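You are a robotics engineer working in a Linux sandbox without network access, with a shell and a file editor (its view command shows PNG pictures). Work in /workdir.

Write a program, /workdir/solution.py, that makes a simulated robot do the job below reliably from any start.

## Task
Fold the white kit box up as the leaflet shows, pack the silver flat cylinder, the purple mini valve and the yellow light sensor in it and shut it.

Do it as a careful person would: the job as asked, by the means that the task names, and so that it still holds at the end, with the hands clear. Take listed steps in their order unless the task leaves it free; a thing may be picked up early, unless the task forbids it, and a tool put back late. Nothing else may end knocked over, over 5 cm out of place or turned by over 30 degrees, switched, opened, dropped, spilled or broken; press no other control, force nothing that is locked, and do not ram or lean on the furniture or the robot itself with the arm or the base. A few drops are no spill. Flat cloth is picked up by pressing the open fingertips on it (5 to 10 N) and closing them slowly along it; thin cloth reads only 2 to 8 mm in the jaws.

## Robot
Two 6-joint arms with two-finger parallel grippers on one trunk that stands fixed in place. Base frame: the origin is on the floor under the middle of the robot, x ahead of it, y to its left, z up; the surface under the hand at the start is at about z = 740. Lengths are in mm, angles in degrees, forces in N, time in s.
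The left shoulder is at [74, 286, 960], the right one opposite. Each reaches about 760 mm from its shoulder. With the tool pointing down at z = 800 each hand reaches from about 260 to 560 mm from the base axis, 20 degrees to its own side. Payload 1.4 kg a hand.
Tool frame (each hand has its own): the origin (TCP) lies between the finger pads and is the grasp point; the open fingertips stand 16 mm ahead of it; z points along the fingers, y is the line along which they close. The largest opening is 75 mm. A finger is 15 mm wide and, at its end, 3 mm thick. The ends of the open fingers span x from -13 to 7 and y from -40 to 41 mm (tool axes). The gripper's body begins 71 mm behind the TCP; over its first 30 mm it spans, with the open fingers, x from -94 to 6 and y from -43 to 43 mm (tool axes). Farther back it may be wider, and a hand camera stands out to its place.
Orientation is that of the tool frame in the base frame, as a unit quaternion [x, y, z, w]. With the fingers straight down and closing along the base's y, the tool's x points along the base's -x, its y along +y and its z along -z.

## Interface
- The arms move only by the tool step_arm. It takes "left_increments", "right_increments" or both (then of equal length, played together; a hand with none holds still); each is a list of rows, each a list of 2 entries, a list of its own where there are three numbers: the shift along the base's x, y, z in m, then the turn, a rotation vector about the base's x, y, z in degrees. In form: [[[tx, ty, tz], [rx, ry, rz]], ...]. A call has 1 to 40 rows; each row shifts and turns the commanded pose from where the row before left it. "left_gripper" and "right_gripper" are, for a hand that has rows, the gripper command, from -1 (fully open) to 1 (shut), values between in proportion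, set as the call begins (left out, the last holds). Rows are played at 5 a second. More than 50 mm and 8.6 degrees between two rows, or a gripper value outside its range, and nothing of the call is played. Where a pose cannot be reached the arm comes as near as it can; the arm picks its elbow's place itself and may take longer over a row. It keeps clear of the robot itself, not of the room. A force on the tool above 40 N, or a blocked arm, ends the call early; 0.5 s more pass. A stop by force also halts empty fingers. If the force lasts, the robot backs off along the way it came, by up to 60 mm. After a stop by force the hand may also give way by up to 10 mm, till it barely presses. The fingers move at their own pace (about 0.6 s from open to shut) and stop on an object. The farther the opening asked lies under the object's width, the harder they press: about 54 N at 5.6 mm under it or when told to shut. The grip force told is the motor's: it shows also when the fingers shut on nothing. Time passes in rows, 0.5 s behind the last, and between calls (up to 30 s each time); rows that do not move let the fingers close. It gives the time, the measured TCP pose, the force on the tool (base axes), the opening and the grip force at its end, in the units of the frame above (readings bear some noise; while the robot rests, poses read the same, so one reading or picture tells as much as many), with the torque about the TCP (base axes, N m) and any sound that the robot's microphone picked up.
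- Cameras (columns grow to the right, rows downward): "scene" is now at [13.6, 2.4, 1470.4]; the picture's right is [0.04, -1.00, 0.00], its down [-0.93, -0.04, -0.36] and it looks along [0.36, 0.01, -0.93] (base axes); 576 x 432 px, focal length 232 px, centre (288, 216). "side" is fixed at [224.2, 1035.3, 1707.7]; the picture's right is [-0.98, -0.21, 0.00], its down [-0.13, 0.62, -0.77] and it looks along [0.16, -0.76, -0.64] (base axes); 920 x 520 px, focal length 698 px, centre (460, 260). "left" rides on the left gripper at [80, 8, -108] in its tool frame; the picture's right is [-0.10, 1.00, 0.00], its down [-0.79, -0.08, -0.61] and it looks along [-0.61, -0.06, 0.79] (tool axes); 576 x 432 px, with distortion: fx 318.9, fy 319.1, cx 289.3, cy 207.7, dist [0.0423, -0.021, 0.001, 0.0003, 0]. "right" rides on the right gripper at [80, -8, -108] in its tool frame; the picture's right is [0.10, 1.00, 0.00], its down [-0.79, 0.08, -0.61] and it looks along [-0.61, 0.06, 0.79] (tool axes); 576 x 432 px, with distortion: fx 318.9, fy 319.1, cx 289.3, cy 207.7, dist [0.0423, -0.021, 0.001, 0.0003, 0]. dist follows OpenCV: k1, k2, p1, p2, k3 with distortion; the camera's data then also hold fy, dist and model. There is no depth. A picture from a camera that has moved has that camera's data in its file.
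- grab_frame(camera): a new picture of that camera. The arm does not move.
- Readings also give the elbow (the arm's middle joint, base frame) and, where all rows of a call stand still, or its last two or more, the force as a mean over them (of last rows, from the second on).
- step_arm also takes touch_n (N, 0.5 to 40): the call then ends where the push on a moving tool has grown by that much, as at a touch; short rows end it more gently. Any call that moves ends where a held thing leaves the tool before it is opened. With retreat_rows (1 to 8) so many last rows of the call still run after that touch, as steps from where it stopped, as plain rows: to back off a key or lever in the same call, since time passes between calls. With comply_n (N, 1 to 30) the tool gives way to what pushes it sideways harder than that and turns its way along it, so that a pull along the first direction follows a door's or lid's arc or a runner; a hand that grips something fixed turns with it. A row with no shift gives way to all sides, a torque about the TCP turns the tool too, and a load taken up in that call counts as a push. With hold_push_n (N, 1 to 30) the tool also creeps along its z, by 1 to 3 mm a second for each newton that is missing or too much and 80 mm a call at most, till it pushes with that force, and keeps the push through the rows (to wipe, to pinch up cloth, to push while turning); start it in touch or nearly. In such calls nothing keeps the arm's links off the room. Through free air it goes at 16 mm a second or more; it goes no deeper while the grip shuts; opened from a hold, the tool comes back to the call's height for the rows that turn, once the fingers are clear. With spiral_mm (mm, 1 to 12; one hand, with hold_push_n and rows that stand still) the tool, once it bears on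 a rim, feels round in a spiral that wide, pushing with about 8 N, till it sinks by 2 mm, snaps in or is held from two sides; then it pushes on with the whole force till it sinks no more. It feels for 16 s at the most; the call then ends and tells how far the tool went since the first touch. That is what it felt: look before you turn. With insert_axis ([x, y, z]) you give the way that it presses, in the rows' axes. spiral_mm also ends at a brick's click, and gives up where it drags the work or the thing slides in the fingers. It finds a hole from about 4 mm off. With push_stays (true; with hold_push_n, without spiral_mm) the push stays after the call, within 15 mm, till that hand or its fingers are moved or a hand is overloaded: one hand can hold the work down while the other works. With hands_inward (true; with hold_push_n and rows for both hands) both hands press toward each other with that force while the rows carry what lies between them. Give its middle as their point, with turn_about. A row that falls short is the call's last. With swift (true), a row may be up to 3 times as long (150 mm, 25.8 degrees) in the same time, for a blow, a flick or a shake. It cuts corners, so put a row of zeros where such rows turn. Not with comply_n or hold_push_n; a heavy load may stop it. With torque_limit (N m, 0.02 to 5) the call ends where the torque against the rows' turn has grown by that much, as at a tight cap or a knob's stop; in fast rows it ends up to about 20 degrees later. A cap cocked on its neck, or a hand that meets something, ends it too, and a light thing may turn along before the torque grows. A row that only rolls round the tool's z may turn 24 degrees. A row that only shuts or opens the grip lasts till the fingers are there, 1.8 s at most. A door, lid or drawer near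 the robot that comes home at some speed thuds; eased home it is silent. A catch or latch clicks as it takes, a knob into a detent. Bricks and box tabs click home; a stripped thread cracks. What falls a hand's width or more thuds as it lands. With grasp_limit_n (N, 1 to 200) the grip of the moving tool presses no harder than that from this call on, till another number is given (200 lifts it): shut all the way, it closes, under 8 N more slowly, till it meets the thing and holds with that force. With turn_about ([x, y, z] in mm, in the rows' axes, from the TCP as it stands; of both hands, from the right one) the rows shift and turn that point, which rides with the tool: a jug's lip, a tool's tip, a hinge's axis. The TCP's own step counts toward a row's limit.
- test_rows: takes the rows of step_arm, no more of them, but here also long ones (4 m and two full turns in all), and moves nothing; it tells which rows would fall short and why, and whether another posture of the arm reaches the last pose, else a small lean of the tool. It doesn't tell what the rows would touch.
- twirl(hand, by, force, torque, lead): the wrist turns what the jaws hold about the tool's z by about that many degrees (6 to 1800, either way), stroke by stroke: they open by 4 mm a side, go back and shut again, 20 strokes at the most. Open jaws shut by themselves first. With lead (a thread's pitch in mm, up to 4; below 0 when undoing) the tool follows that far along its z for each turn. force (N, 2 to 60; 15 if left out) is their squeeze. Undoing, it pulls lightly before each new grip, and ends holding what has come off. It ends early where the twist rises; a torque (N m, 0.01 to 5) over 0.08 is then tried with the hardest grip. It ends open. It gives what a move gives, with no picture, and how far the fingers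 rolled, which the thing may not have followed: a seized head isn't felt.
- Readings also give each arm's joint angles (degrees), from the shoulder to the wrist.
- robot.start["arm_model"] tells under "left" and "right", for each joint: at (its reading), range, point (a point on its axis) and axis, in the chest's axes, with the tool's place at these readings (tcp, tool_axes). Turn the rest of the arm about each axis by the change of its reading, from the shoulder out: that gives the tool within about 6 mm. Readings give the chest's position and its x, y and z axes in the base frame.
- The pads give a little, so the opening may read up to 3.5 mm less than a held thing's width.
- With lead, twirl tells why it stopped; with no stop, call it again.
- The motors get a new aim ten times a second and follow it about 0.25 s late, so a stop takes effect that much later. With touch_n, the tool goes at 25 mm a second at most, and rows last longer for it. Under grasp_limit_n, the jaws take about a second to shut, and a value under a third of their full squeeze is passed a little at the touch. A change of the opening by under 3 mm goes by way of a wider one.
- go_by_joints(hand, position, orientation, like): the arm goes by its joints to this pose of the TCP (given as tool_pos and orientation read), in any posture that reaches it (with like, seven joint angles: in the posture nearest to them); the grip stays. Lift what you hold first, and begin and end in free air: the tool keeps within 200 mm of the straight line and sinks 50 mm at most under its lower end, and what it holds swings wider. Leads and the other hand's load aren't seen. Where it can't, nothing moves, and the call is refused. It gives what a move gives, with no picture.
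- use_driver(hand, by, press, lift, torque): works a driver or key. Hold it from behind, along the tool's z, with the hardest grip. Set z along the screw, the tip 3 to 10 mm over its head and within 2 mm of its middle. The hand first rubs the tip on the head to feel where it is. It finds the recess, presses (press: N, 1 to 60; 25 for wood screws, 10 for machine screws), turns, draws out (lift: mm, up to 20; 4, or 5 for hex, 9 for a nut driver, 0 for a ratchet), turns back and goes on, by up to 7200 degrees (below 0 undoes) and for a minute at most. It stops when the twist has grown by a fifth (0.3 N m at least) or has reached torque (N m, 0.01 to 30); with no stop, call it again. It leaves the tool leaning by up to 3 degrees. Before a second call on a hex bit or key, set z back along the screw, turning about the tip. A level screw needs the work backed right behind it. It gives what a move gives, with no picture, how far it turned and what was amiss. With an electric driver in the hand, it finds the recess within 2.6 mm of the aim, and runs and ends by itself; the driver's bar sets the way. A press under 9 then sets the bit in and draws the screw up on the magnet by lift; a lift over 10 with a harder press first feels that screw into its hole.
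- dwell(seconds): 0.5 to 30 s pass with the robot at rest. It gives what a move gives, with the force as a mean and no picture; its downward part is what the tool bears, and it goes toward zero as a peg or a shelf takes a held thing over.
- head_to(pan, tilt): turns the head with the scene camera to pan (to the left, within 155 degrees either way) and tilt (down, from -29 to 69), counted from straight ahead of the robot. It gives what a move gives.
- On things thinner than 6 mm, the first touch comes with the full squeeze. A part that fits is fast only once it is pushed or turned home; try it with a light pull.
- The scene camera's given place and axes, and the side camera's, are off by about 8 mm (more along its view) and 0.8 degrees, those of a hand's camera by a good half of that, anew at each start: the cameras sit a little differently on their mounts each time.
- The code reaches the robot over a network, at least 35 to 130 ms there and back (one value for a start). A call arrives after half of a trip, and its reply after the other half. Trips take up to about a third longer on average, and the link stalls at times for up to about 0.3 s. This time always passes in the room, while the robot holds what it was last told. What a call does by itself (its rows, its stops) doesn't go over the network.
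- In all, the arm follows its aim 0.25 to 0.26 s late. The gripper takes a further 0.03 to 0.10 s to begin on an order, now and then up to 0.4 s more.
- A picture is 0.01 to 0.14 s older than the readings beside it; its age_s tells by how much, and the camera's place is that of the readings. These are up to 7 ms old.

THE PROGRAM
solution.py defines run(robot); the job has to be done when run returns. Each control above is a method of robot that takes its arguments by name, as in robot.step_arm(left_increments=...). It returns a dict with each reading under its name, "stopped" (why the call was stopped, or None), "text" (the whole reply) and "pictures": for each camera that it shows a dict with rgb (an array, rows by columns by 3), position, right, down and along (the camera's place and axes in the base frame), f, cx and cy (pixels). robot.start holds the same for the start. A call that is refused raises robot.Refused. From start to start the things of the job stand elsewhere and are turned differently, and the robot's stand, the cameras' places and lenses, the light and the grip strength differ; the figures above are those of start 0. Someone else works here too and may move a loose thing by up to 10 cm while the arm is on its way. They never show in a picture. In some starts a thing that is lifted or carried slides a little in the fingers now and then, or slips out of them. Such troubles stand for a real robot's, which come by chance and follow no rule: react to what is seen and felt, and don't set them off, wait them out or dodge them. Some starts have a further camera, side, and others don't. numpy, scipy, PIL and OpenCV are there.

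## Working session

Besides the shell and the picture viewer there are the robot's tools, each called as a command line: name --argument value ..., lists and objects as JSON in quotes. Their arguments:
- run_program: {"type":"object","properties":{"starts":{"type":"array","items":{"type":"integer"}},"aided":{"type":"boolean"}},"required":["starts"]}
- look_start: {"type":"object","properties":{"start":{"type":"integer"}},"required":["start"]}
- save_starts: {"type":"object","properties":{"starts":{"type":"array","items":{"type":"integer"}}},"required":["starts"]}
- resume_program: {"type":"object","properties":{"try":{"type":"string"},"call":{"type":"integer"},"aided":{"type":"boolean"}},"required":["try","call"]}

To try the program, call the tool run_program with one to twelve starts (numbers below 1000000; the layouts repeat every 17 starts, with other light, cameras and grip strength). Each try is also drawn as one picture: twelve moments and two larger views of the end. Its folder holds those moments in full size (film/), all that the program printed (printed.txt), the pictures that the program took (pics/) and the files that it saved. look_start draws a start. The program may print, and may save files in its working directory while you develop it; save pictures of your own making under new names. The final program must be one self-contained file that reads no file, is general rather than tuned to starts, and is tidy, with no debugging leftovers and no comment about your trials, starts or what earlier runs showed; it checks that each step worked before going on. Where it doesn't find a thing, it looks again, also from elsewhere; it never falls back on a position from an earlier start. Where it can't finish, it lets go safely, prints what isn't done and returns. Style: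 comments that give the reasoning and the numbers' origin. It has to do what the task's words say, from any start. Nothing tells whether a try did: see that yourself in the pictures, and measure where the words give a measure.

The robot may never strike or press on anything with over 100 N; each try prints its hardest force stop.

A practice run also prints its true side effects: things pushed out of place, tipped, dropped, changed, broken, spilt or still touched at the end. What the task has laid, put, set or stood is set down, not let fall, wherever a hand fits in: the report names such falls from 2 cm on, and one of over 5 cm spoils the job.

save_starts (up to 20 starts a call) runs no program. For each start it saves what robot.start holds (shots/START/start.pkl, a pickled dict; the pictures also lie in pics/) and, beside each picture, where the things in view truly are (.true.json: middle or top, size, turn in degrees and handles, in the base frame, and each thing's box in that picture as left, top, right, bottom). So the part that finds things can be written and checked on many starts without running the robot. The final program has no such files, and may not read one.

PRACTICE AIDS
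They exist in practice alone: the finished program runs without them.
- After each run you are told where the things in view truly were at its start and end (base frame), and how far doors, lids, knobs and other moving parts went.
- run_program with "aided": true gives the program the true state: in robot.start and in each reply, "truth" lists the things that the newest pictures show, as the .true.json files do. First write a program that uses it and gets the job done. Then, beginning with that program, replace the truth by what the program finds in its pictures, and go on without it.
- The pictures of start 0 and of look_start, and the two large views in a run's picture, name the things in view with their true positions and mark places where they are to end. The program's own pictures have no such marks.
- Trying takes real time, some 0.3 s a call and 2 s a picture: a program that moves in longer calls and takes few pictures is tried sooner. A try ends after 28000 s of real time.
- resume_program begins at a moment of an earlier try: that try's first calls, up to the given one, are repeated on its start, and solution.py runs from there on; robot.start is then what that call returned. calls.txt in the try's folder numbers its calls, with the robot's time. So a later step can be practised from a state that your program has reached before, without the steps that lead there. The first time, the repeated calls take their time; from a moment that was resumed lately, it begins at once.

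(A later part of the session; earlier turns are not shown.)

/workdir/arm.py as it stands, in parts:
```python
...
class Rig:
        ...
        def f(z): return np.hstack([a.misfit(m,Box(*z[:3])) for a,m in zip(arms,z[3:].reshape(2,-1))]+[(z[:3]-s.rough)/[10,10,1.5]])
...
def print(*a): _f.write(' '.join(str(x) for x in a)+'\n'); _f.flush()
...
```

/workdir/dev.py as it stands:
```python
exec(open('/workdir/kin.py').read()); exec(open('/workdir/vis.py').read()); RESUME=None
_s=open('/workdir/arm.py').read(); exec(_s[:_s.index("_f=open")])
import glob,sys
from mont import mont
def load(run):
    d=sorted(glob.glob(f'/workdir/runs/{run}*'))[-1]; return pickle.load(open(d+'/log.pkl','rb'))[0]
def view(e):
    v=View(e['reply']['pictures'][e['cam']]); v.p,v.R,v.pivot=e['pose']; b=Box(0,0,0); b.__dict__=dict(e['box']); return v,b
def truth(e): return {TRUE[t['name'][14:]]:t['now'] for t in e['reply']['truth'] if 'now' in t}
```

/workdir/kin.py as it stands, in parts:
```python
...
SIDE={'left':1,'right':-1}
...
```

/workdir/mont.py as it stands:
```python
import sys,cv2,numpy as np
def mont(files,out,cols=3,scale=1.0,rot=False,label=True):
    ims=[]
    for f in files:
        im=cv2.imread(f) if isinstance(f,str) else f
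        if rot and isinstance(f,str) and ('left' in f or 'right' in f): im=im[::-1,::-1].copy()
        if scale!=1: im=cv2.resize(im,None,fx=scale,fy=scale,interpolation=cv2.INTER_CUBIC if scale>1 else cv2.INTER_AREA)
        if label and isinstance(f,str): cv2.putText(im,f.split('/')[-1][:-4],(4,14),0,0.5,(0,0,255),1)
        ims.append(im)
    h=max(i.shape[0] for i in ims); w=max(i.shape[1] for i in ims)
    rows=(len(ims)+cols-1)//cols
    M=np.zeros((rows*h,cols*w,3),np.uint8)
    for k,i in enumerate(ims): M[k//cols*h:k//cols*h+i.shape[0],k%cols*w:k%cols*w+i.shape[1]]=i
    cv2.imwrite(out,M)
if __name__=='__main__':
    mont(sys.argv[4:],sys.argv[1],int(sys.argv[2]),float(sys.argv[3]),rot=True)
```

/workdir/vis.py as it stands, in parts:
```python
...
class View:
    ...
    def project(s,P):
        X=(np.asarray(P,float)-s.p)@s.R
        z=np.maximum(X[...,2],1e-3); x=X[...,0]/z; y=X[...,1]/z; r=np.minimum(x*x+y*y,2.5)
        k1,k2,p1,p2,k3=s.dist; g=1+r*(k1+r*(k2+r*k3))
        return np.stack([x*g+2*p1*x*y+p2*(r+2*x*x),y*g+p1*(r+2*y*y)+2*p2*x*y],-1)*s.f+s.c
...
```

```bash
cd /workdir && for r in 035 038 039 040 042 043 044 045 046 048 049 050; do echo "== $r"; sed -n '/^def main/,$p' runs/${r}_start9/solution.py | cut -c1-330; done; for r in 039 045; do echo "== $r"; ./lg $r | cut -c1-130 ; done
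```

```text
== 035
def main(b):
    b.pic('side'); rise(b,'left',80)
    crease_side(b,1); crease_side(b,-1); b.pic('side')
    hold(b,'left',-15,45,RX(-30)@DOWN)
    fold_side(b,1); fold_side(b,-1); b.pic('side')
    for s in(-1,1): fold_ear(b,'right',s)
    rise(b,'left',100); b.swing('left',*at(b,[0,200,130],tool(-90,20))[:2]); b.pic('side')
    hold(b,'right',0,-64,tool(90,34),15)
    for s in(1,-1): fold_ear(b,'left',s)
    rise(b,'right',100); b.swing('right',*at(b,[0,-190,130],RX(30)@DOWN)[:2]); b.pic('side')
    hold(b,'left',0,62,tool(-90,34))
    lift_front(b); raise_front(b); b.pic('side'); roll_front(b); b.pic('side'); b.pic('right')
== 038
def main(b):
    h='right'; U=np.array([-10,0,0])
    for g,z,f in ((46,34,6),(46,25,7),(35,15,6),(24,10,4),(0,8,1)):
        b.arm[h].use([1,-max(g,10)/2,TIP]); b.move(h,at(b,U+[0,-85,z],DOWN,[0,0,-f]),gap=g,step=4,wait=2 if g else 6,grasp_limit_n=200); rep(b,h,f'g{g} z{z} {b.arm[h].gap}')
    b.box=b.box.but(top=90,inner=90); b.move(h,at(b,U+[0,-88,12],DOWN),gap=30,wait=3); rep(b,h,'open'); rise(b,h,100); rep(b,h,'up'); b.pic('side'); b.pic('right')
== 039
def main(b):
    h='right'; U=np.array([-10,0,0])
    for g,z,f in ((44,35,5),(30,20,9),(30,8,7),(0,8,1)):
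        b.arm[h].use([1,-max(g,10)/2,TIP])
        try: b.move(h,at(b,U+[0,-85,z],DOWN,[0,0,-f]),gap=g,step=4,wait=2 if g else 6,grasp_limit_n=200)
        except Stop: pass
        rep(b,h,f'g{g} z{z} {b.arm[h].gap}')
    b.box=b.box.but(top=90,inner=90); b.move(h,at(b,U+[0,-88,12],DOWN),gap=30,wait=3); rep(b,h,'open'); rise(b,h,100); rep(b,h,'up'); b.pic('side'); b.pic('right')
== 040
def main(b):
    h='right'; U=np.array([-10,0,0]); print(b.last['text']); print(list(b.last))
    def peek():
        b.swing('right',*at(b,[0,-190,130],RX(30)@DOWN)[:2]); b.swing('left',*at(b,[0,-30,40],tool(-90,10))[:2],gap=60); b.pic('left'); b.swing('left',*at(b,[0,60,100],tool(-90,34))[:2])
    rise(b,'left',80); peek()
    b.arm[h].use([1,0,TIP])
    for u in (-40,45):
        b.swing(h,*at(b,[u,-78,80],tool(90,0))[:2],gap=0); b.move(h,at(b,[u,-78,60],tool(90,0))); b.settle(h); rep(b,h,'over')
        for f in (8,18): b.move(h,at(b,[u,-78,51],tool(90,0),[0,0,-f]),step=4); rep(b,h,'press')
        rise(b,h,100); rep(b,h,'up')
    peek()
== 042
def main(b):
    h='right'; U=np.array([-10,0,0]); b.arm[h].use([1,0,TIP])
    for lim,f in((12,12),(25,25)):
        b.move(h,at(b,U+[0,-80,24],DOWN),gap=20); b.settle(h); rep(b,h,'up')
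        b.move(h,at(b,U+[0,-80,24],DOWN),gap=0,wait=7,grasp_limit_n=lim); rep(b,h,f'pinch {b.arm[h].gap}')
        b.move(h,at(b,U+[0,-80,14],DOWN,[0,0,-f]),step=4); rep(b,h,f'down {b.arm[h].gap}')
        b.move(h,(*b.arm[h].tip(),)); b.move(h,b.arm[h].aim,gap=20,wait=3); rep(b,h,'open')
    rise(b,h,100); rep(b,h,'up')
== 043
def main(b):
    b.box=b.box.but(front=90,top=82,inner=98,**{k:90 for k in NAMES if k[:4] in('side','fear','bear')})
    rise(b,'left',100); b.swing('left',*at(b,[0,250,130],RX(-45)@DOWN)[:2]); rep(b,'left','start')
    shift_box(b,400,-105,16)
    hold(b,'right',0,-30,tool(90,20),20)
    raise_lid(b); b.pic('side'); fold_wing(b,1); fold_wing(b,-1); b.pic('side'); fold_flap(b); b.pic('side')
== 044
def main(b):
    h='left'; U=30; O=(rel(b,h)-[U,323.5,0])*[1,1,0]
    to=lambda p,F=(0,0,0),lean=45:at(b,O+p,RX(-lean)@DOWN,F)
    def arc(a,f,g,under=0,lean=45):
        t=np.radians(a); d,n=np.array([0,np.cos(t),np.sin(t)]),np.array([0,-np.sin(t),np.cos(t)])
        return to([U,81.5,1.5]+242*d+RX(-lean)@[0,0,-under],g*n-f*d,lean)
    b.pic('side')
    for w in (arc(2,6,.5),arc(5,6,1),arc(9,4,1),arc(14,2,1,5),arc(20,0,1,15),arc(28,0,1,25),arc(36,0,1,30),arc(45,0,1,30,40)):
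        b.move(h,w,step=8); b.pic('side'); a=ang(b); t={x['name']:x for x in b.last['truth']}
        print(b.n,rel(b,h),b.box.R.T@b.arm[h].load,[a.get(k) for k in('back','lid','flap','bear+','bear-')],t['white kit box']['centre'],t['white kit box']['tilt'],t.get('white kit box lid flap',{}).get('centre'))
== 045
def main(b):
    b.box=b.box.but(front=90,top=82,inner=98,**{k:88 for k in NAMES if k[:4] in('side','fear','bear')}).but(**{'bear+':74})
    rise(b,'left',100); b.swing('left',*at(b,[0,250,130],RX(-45)@DOWN)[:2]); rep(b,'left','start')
    shift_box(b,360,-55,0); b.swing('right',*at(b,[0,-120,100],RX(25)@DOWN)[:2])
    hold(b,'right',0,-78,RX(28)@DOWN,12,z=48)
    for s in(1,-1): fold_ear(b,'left',s)
    b.swing('left',*at(b,[0,250,130],RX(-45)@DOWN)[:2]); rise(b,'right',90); b.swing('right',*at(b,[-10,-78,90],DOWN)[:2])
    shift_box(b,400,-105,16)
    hold(b,'right',0,-30,tool(90,20),20)
    lift_lid(b); b.pic('side'); sync(b,'back','lid'); raise_lid(b); b.pic('side'); rep(b,'left','end')
== 046
def main(b):
    lift_lid(b); b.pic('side'); sync(b,'back','lid'); raise_lid(b); b.pic('side'); sync(b,'back','lid'); rep(b,'left','end')
    fold_wing(b,1); fold_wing(b,-1); b.pic('side'); rep(b,'left','wings')
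== 048
def main(b):
    b.r.head_to(pan=0,tilt=62); b.n+=1
    sync(b,'back','lid'); raise_lid(b); sync(b,'back','lid','flap'); rep(b,'left','end')
    fold_wing(b,1); sync(b,'back','lid','flap','wing+'); fold_wing(b,-1); sync(b,'back','lid','flap','wing-'); rep(b,'left','wings')
== 049
def main(b):
    sync(b,'back','lid','flap','wing+'); fold_wing(b,-1); sync(b,'back','lid','flap','wing-'); rep(b,'left','wings'); fold_flap(b); sync(b,'back','lid','flap','wing-'); rep(b,'left','flap')
== 050
def main(b):
    b.box=Box(401,-100,16.3).but(**b.box.angle)
    hold_front(b); push_lid(b); tuck_flap(b)
== 039
193 g44 z35 44 [-12 -86 33] F[0 0 -6] box [369, -82, 741] 2.0 bear+=74 bear-=86 fear+=90 fear-=90 front=88 inner=21 side+=90 side-
194 g30 z20 30 [-12 -86 11] F[0 0 -5] front=90 inner=53
195 g30 z8 30 [-12 -85 3] F[0 0 -6] inner=55
196 g0 z8 8 [-11 -85 4] F[0 0 0] inner=110 side+=89 top=70
197 open [-12 -86 12] F[0 0 0] inner=108
198 up [-11 -87 99] F[0 0 0] 

== 045
211 start [-2 248 129] F[0 1 2] box [370, -82, 741] 2.0 fear+=90 fear-=90 flap=0 front=90 inner=98 lid=-0 side+=89 side-=90 top=81
214 pinch [-11 -78 24] F[-1 0 -5] box [370, -81, 741] 2.0 bear-=86 inner=99 top=82
217 shifted [-11 -79 25] F[0 0 -1] box [368, -54, 742] 0.0 lid=0
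226 held [-3 -80 52] F[0 1 -14] box [367, -54, 741] 0.0 inner=98 lid=-0 top=81
228 left look 99 149 d [4.4 -0.7 0.3] [-0. -0.2 -0.8] {'bear+': 74, 'side+': 88}
233 astride 74 [53 89 36] F[0 0 -1] back=0 bear+=74
234 pinch 2 [52 92 33] F[0 0 -1] back=-0 bear+=73 lid=0
235 e90 [50 80 33] F[0 0 -3] back=0 bear+=89 lid=-0
236 peak [76 38 34] F[0 0 0] bear+=154
238 back [49 78 34] F[0 0 -1] box [367, -54, 742] 0.0 back=-0 bear+=90 top=82
239 open [50 79 33] F[0 0 3] lid=0
240 z60 [49 78 56] F[1 0 0] 
241 up [49 77 92] F[0 0 -1] 
243 left look 129 346 d [1.9 -0.1 0.5] [0. -0. 0.5] {'bear-': 88, 'side-': 89}
245 astride 88 [-57 79 34] F[0 0 -1] box [367, -53, 742] 0.0 
246 pinch 2 [-58 80 34] F[-1 0 -4] box [367, -53, 741] 0.0 back=0 bear-=88 lid=-0
247 e90 [-59 78 33] F[0 0 0] back=-0 bear-=90
248 peak [-77 49 34] F[0 -1 -2] box [367, -53, 742] 0.0 bear-=154 lid=0
250 back [-58 78 34] F[0 0 0] box [367, -53, 741] 0.0 bear-=91 lid=-0
251 open [-58 78 33] F[1 0 0] 
252 z60 [-57 77 58] F[0 0 0] 
253 up [-57 77 93] F[0 0 1] 
259 pinch [-9 -78 24] F[-1 0 -5] box [367, -54, 741] 0.0 inner=99 lid=0
263 shifted [-10 -78 24] F[0 0 2] box [400, -102, 742] 16.0 
271 held [0 -31 4] F[0 0 -22] box [400, -102, 741] 16.0 back=0 inner=98 top=81
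273 left look 93 235 d [-1. 0.9 -0.4] [0.2 -0.2 0.2] 
277 over [28 334 22] F[0 2 3] lid=-0
278 down [24 334 3] F[0 -1 -4] 
STOP ['stopped in row 4 (left hand): the force on the tool passed its limit at 40 N (the readings are from after the stop); the co
END Stop()
```

```bash
cd /workdir && cat > t.py <<'E'
from dev import *
np.set_printoptions(precision=2)
ims=[]
for s in [0,1,3,4,5,6,7,8,11,12,14,15]:
    L=pickle.load(open(f'runs/054_start{s}/log.pkl','rb'))[0]; e=L[0]; v=View(e['reply']['pictures']['scene']); T={t['name']:t for t in e['reply']['truth']}
    lg=np.log(cv2.GaussianBlur(v.rgb.astype(np.float32),(0,0),.7)+4); F=np.dstack([lg[...,0]-lg[...,1],lg[...,2]-lg[...,1],lg[...,1]])
    xs,ys=np.meshgrid(np.arange(900,130,-3.),np.arange(750,-750,-3.),indexing='ij'); X=v.project(np.dstack([xs,ys,0*xs+740])).astype(np.float32)
    G=cv2.remap(F,X[...,0],X[...,1],cv2.INTER_LINEAR); wood=np.median(G[(xs>300)&(xs<600)&(abs(ys)<600)],0)
    px=lambda p:F[tuple(np.round(v.project(p)[::-1]).astype(int))]-wood
    print(s,round(v.f[0]),'wood',wood,*[f'{k[:3]} {px(T[k]["centre"])}' for k in('white kit box','silver flat cylinder','purple mini valve','yellow light sensor')])
    D=G-wood; ims.append(np.uint8(np.clip(np.dstack([128+D[...,1]*250,128+D[...,2]*150,128+D[...,0]*500]),0,255)))
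mont(ims,'v/a.png',3)
E
python3 t.py
```

```text
0 232 wood [ 0.13 -0.31  5.15] whi [-0.15  0.28  0.26] sil [-0.18  0.24 -0.71] pur [-0.1   0.39  0.15] yel [ 0.06 -1.15  0.08]
1 217 wood [ 0.08 -0.33  5.09] whi [-0.15  0.27  0.26] sil [-0.17  0.26 -0.39] pur [-0.12  0.35  0.22] yel [ 0.05 -1.08  0.11]
3 221 wood [ 0.14 -0.3   5.11] whi [-0.14  0.27  0.21] sil [-0.12  0.2  -0.33] pur [-0.    0.57 -0.31] yel [ 0.05 -0.95  0.1 ]
4 289 wood [ 0.12 -0.33  5.04] whi [-0.15  0.27  0.24] sil [-0.18  0.27 -0.71] pur [ 0.03  0.7  -0.56] yel [ 0.05 -0.95  0.1 ]
5 232 wood [ 0.16 -0.35  5.03] whi [-0.15  0.26  0.24] sil [-0.15  0.28  0.07] pur [ 0.1   0.69 -0.69] yel [ 0.04 -0.93  0.11]
6 298 wood [ 0.11 -0.3   4.99] whi [-0.15  0.28  0.28] sil [-0.16  0.27 -0.2 ] pur [-0.12  0.37  0.22] yel [ 0.05 -0.96  0.12]
7 253 wood [ 0.09 -0.27  5.18] whi [-0.15  0.26  0.24] sil [-0.06  0.1  -0.26] pur [-0.05  0.5  -0.09] yel [ 0.06 -1.16  0.02]
8 216 wood [ 0.1  -0.29  5.02] whi [-0.15  0.26  0.2 ] sil [ 0.01 -0.   -0.33] pur [ 0.   -0.01 -0.07] yel [ 0.03 -0.28 -0.05]
11 280 wood [ 0.16 -0.32  5.12] whi [-0.15  0.27  0.24] sil [-0.18  0.25 -0.75] pur [ 0.14  0.81 -0.81] yel [ 0.04 -0.99  0.12]
12 252 wood [ 0.16 -0.35  4.99] whi [-0.15  0.28  0.25] sil [-0.14  0.24 -0.12] pur [ 0.    0.64 -0.29] yel [ 0.05 -0.78  0.14]
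14 247 wood [ 0.13 -0.31  5.13] whi [-0.15  0.27  0.23] sil [-0.    0.02 -0.3 ] pur [-0.14  0.27 -1.31] yel [ 0.03 -0.5   0.08]
15 261 wood [ 0.1  -0.31  5.16] whi [-0.14  0.26  0.22] sil [-0.03  0.12 -0.28] pur [-0.    0.   -0.08] yel [-0.08  0.15 -0.09]
```

View /workdir/v/a.png

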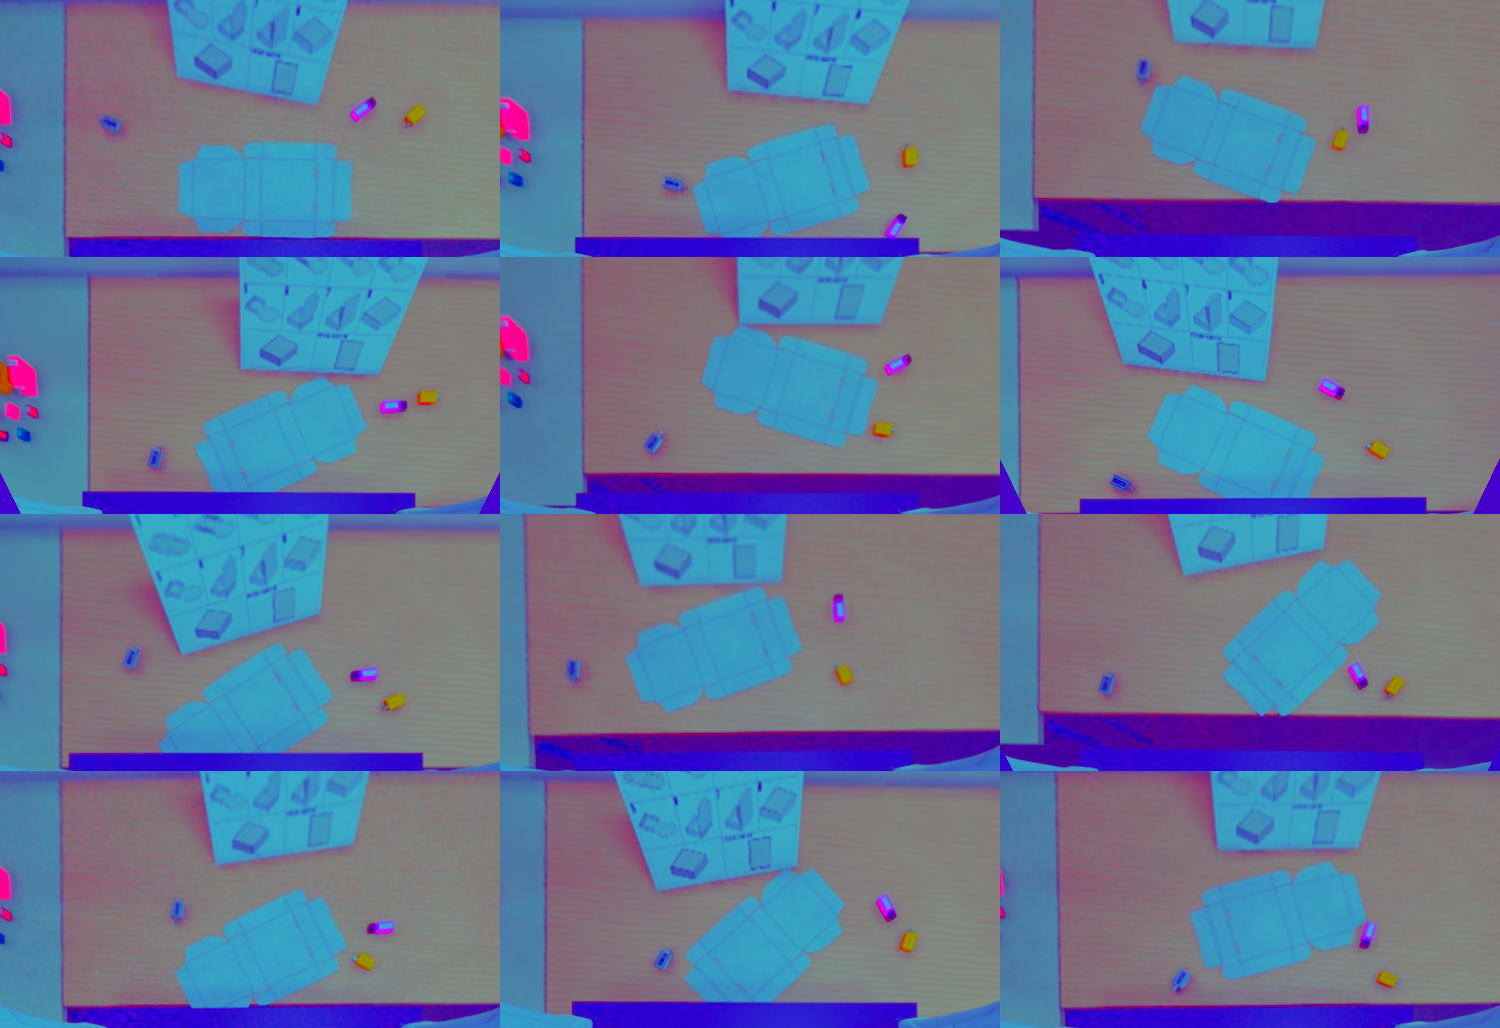

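```bash
cd /workdir && cat > t.py <<'E'
from dev import *
ims=[]
for r in range(35,54):
    try: L=load(f'{r:03d}')
    except Exception as x: continue
    print(r,[(e['n'],e['cam'][:2],e['tag']) for e in L if e['cam']!='side'])
    for e in L:
        if e['cam'] in SIDE and (r,e['n']) in ((35,81),(35,92),(35,105),(36,125),(37,125),(45,228),(45,243),(45,273)) or (e['cam'] in SIDE and r in(36,37,39,48,49,53)):
            im=e['reply']['pictures'][e['cam']]['rgb'][::-1,::-1,::-1].copy(); cv2.putText(im,f"{r} {e['n']} {e['tag']}",(4,24),0,.9,(0,0,255),2); ims.append(im)
mont(ims[:20],'v/a.png',5,.66)
E
python3 t.py
```

```text
35 [(51, 'ri', 'crease'), (64, 'ri', 'crease'), (81, 'ri', 'side'), (92, 'ri', 'side'), (105, 'ri', 'fear-'), (112, 'ri', 'fear+'), (125, 'le', 'bear+'), (132, 'le', 'bear-'), (145, 'ri', 'front'), (174, 'ri', '')]
36 [(110, 'ri', 'fear-'), (124, 'ri', 'fear+'), (141, 'le', 'bear+')]
37 [(141, 'le', 'bear+'), (152, 'le', 'bear-'), (170, 'ri', 'front'), (200, 'ri', '')]
38 []
39 [(200, 'ri', '')]
40 [(202, 'le', '')]
41 [(214, 'le', '')]
42 []
43 [(225, 'le', 'lid'), (240, 'le', 'wing+'), (254, 'le', 'wing-'), (269, 'le', 'flap')]
44 []
45 [(228, 'le', 'bear+'), (243, 'le', 'bear-'), (273, 'le', 'lid')]
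46 [(273, 'le', 'lid'), (284, 'le', 'lid'), (296, 'le', 'wing+')]
47 [(284, 'sc', ''), (286, 'le', 'lid')]
48 [(284, 'sc', ''), (286, 'le', 'lid'), (297, 'sc', ''), (299, 'le', 'wing+'), (312, 'sc', ''), (314, 'le', 'wing-')]
49 [(312, 'sc', ''), (315, 'le', 'wing-'), (329, 'sc', ''), (331, 'le', 'flap'), (345, 'sc', '')]
50 [(366, 'ri', 'tuck')]
51 [(366, 'ri', 'tuck')]
52 [(366, 'ri', 'tuck')]
53 []
```

View /workdir/v/a.png

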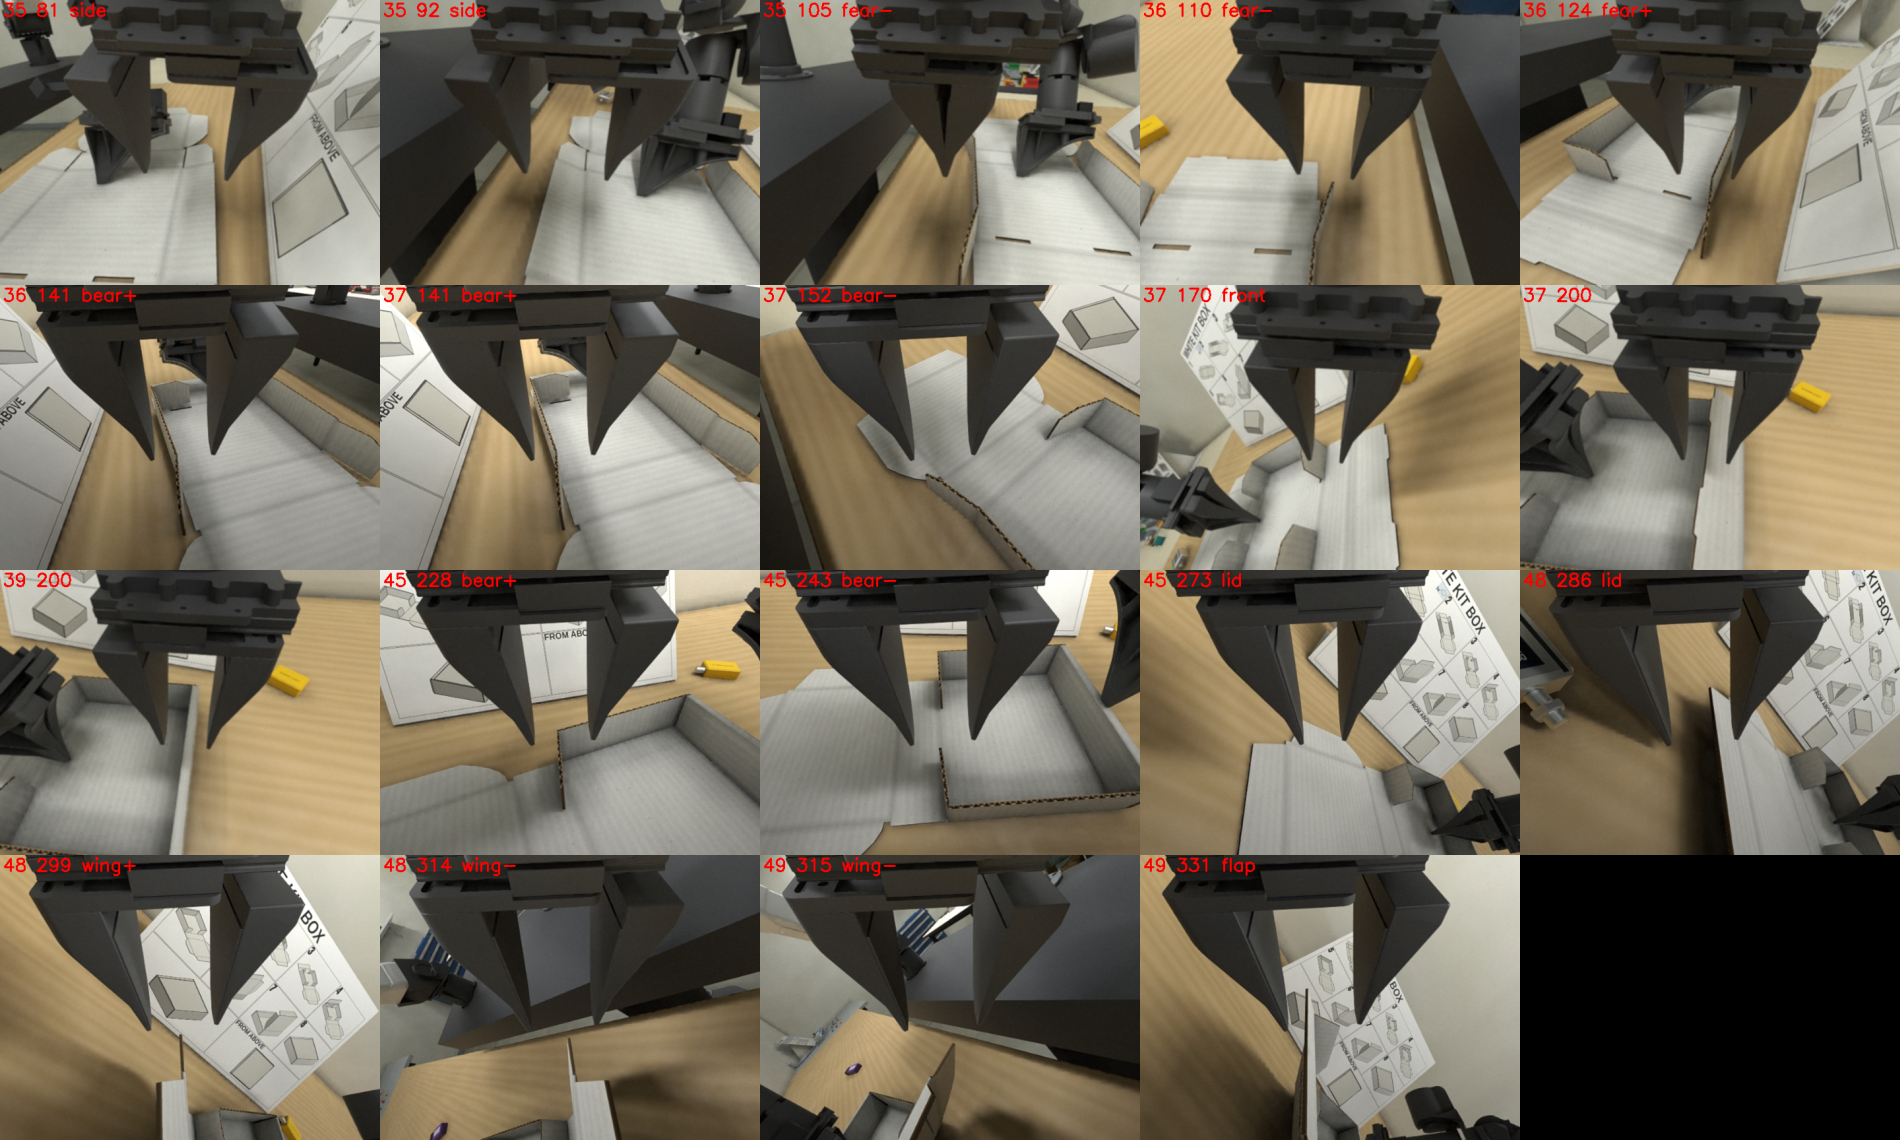

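```bash
cd /workdir && grep -h -E "^STOP|note" runs/0[2-5]*/log.txt | cut -c1-330 | sort | uniq -c | sort -rn | head -14; python3 - <<'E'
import pickle
L=pickle.load(open('runs/053_start9/log.pkl','rb'))[0]; e=L[-1]
print([k for k in e['last']]); print([k for k in e['reply']]); print(e['last']['text'][:200]); 
s=pickle.load(open('shots/3/start.pkl','rb')); print({k:v for k,v in s['pictures']['left'].items() if k!='rgb'}); print(s['arm_model']['left']['joints'] if 'joints' in s['arm_model']['left'] else s['arm_model']['left'].keys())
E
./lg 053 | cut -c1-170; ./lg 052 | cut -c1-170 | head -8;  ./lg 050 | cut -c1-170 | head -6
```

```text
      2    note ['the left forearm leant on something, up to 5 N']
      1 STOP ['stopped in row 4 (right hand): the held thing left the tool; the commanded pose is now the measured one']
      1 STOP ['stopped in row 4 (left hand): the force on the tool passed its limit at 40 N (the readings are from after the stop); the commanded pose is now the measured one']
      1 STOP ['stopped in row 3 (right hand): the arm was blocked (hand on something outside); the commanded pose is now the measured one']
      1 STOP ['stopped in row 2 (right hand): the force on the tool passed its limit at 40 N (the readings are from after the stop); the commanded pose is now the measured one']
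      1 STOP ['right hand out of reach, approached as far as the arm can: row 6 (row 6: the arm would meet the other arm; short by 3.0 mm and 0.0 degrees)']
      1 STOP ['right hand out of reach, approached as far as the arm can: row 4 (row 4: the arm would meet the other arm; short by 14.0 mm and 1.0 degrees)']
      1 STOP ['right hand out of reach, approached as far as the arm can: row 1 (row 1: the arm would meet the other arm; short by 3.0 mm and 0.0 degrees)']
      1 STOP ['right hand out of reach, approached as far as the arm can: row 1 (row 1: the arm would meet the other arm; short by 22.0 mm and 2.0 degrees)']
      1 STOP ["right hand out of reach, approached as far as the arm can: row 4 (row 4: the arm would meet the robot's body; short by 27.0 mm and 6.0 degrees)"]
      1 STOP ["right hand out of reach, approached as far as the arm can: row 2 (row 2: the arm would meet the robot's body; short by 3.0 mm and 0.0 degrees)"]
      1 STOP ["right hand out of reach, approached as far as the arm can: row 1 (row 1: the arm would meet the robot's body; short by 5.0 mm and 1.0 degrees)"]
      1 STOP ["left hand out of reach, approached as far as the arm can: row 3 (row 3: the arm would meet the robot's body; short by 4.0 mm and 0.0 degrees)"]
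      1    note ['heard: click, click']
['stopped', 'text', 'time', 'left_tool_pos', 'left_orientation', 'left_ft_force', 'left_mean force', 'left_torque', 'left_finger_gap', 'left_grasp_force', 'left_joint angles', 'left_elbow', 'right_tool_pos', 'right_orientation', 'right_ft_force', 'right_mean force', 'right_torque', 'right_finger_gap', 'right_grasp_force', 'right_joint angles', 'right_elbow', 'chest position', 'chest axes', 'head pan, tilt', 'truth']
['stopped', 'text', 'taken', 'truth', 'pictures']
time: 960.4
left_tool_pos: [385.3, 0.5, 862.4]
left_orientation: [0.592, 0.737, -0.197, 0.261]
left_ft_force: [1.0, -0.8, -2.1]
left_mean force: [0.48, -0.55, -3.28]
left_torque: [-0.01, -0.08, 0.02]

{'position': array([ 177.4,   98. , 1110.1]), 'right': array([ 0.1078,  0.9942, -0.0033]), 'down': array([ 0.7853, -0.0831,  0.6135]), 'along': array([ 0.6096, -0.0688, -0.7897]), 'f': 318.9, 'cx': 289.3, 'cy': 207.7, 'fy': 319.1, 'dist': array([ 0.0423, -0.021 ,  0.001 ,  0.0003,  0.    ]), 'model': 'radial', 'age_s': 0.037}
dict_keys(['at', 'range', 'point', 'axis', 'slides', 'tcp', 'tool_axes'])
 tilt [1.6 0.3 -0.1]
384 entered [2 -61 61] F[0 9 -6] box [400, -96, 741] 17.0 back=89 bear-=91 flap=113 front=90 inner=97 lid=78 side+=89 side-=89 top=82 wing+=90 wing-=89
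 tilt [9.4 0.1 -0. ]
386 free [3 3 66] F[0 -1 -2] box [400, -97, 741] 17.0 back=88 flap=94 front=89 lid=81
 tilt [10.2 0.4 0.1]
388 level [2 1 66] F[0 0 -3] box [401, -99, 742] 17.0 back=87 bear+=90 bear-=90 flap=92 lid=84
 tilt [-2.6 0.5 0.5]
390 shut [2 -2 48] F[0 0 -15] box [401, -100, 741] 17.0 back=88 bear-=89 flap=84 front=90 lid=95 side+=90 side-=90
 tilt [-3.3 0.5 0.4]
394 end [1 -2 117] F[0 0 4] box [403, -103, 741] 16.0 
396 later [4 -2 121] F[0 0 -1] 

368 on lid [0 -98 99] F[0 0 -2] box [401, -100, 741] 16.0 back=90 flap=52 front=90 inner=97 lid=66 side+=89 side-=89 wing+=90 wing-=89
377 stop [2 88 9] F[0 -2 -16] 
378 backed [0.5 -97.6 97.7] load [-0.5 -0. -4.4] box None None back=90 flap=52 front=90 inner=97 lid=66 side+=89 side-=89 wing+=90 wing-=89
380 touch [0.5 -84.8 86.1] load [-0.1 0.9 -1.9] box None None back=90 flap=55 front=90 inner=97 lid=70 side+=89 side-=89 wing+=90 wing-=89
382 folded [2.1 -57.8 81.5] load [0.1 8.2 -2.6] box None None back=89 flap=114 front=90 inner=97 lid=70 side+=89 side-=89 wing+=90 wing-=89
384 entered [1.8 -60. 70.5] load [0.7 4.7 -10.8] box None None back=89 flap=112 front=90 inner=97 lid=75 side+=89 side-=89 wing+=90 wing-=89
386 free [3.6 -66.7 57.2] load [0.6 -2.9 -3.2] box None None back=90 flap=104 front=90 inner=97 lid=80 side+=89 side-=89 wing+=90 wing-=89
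388 shut [2.6 -62.9 43.9] load [0.4 -4.1 -11.5] box None None back=89 flap=104 front=90 lid=87 side+=89 side-=89 wing+=90 wing-=89
352 held [-10 -74 53] F[0 1 -12] box [401, -100, 741] 16.0 bear-=91 fear+=90 flap=52 front=90 inner=98 lid=11 side+=89 side-=89 top=82 wing+=90 wing-=89
357 behind [2 220 79] F[0 6 0] back=28 inner=97
359 upright [-2 45 126] F[0 0 -1] back=90 bear+=90 lid=25
361 l54 [-3 13 100] F[0 1 -1] lid=54
364 l62 [-3 6 90] F[0 1 -1] lid=62
369 on lid [-2 -99 95] F[0 0 -2] box [400, -99, 741] 16.0 lid=67
```

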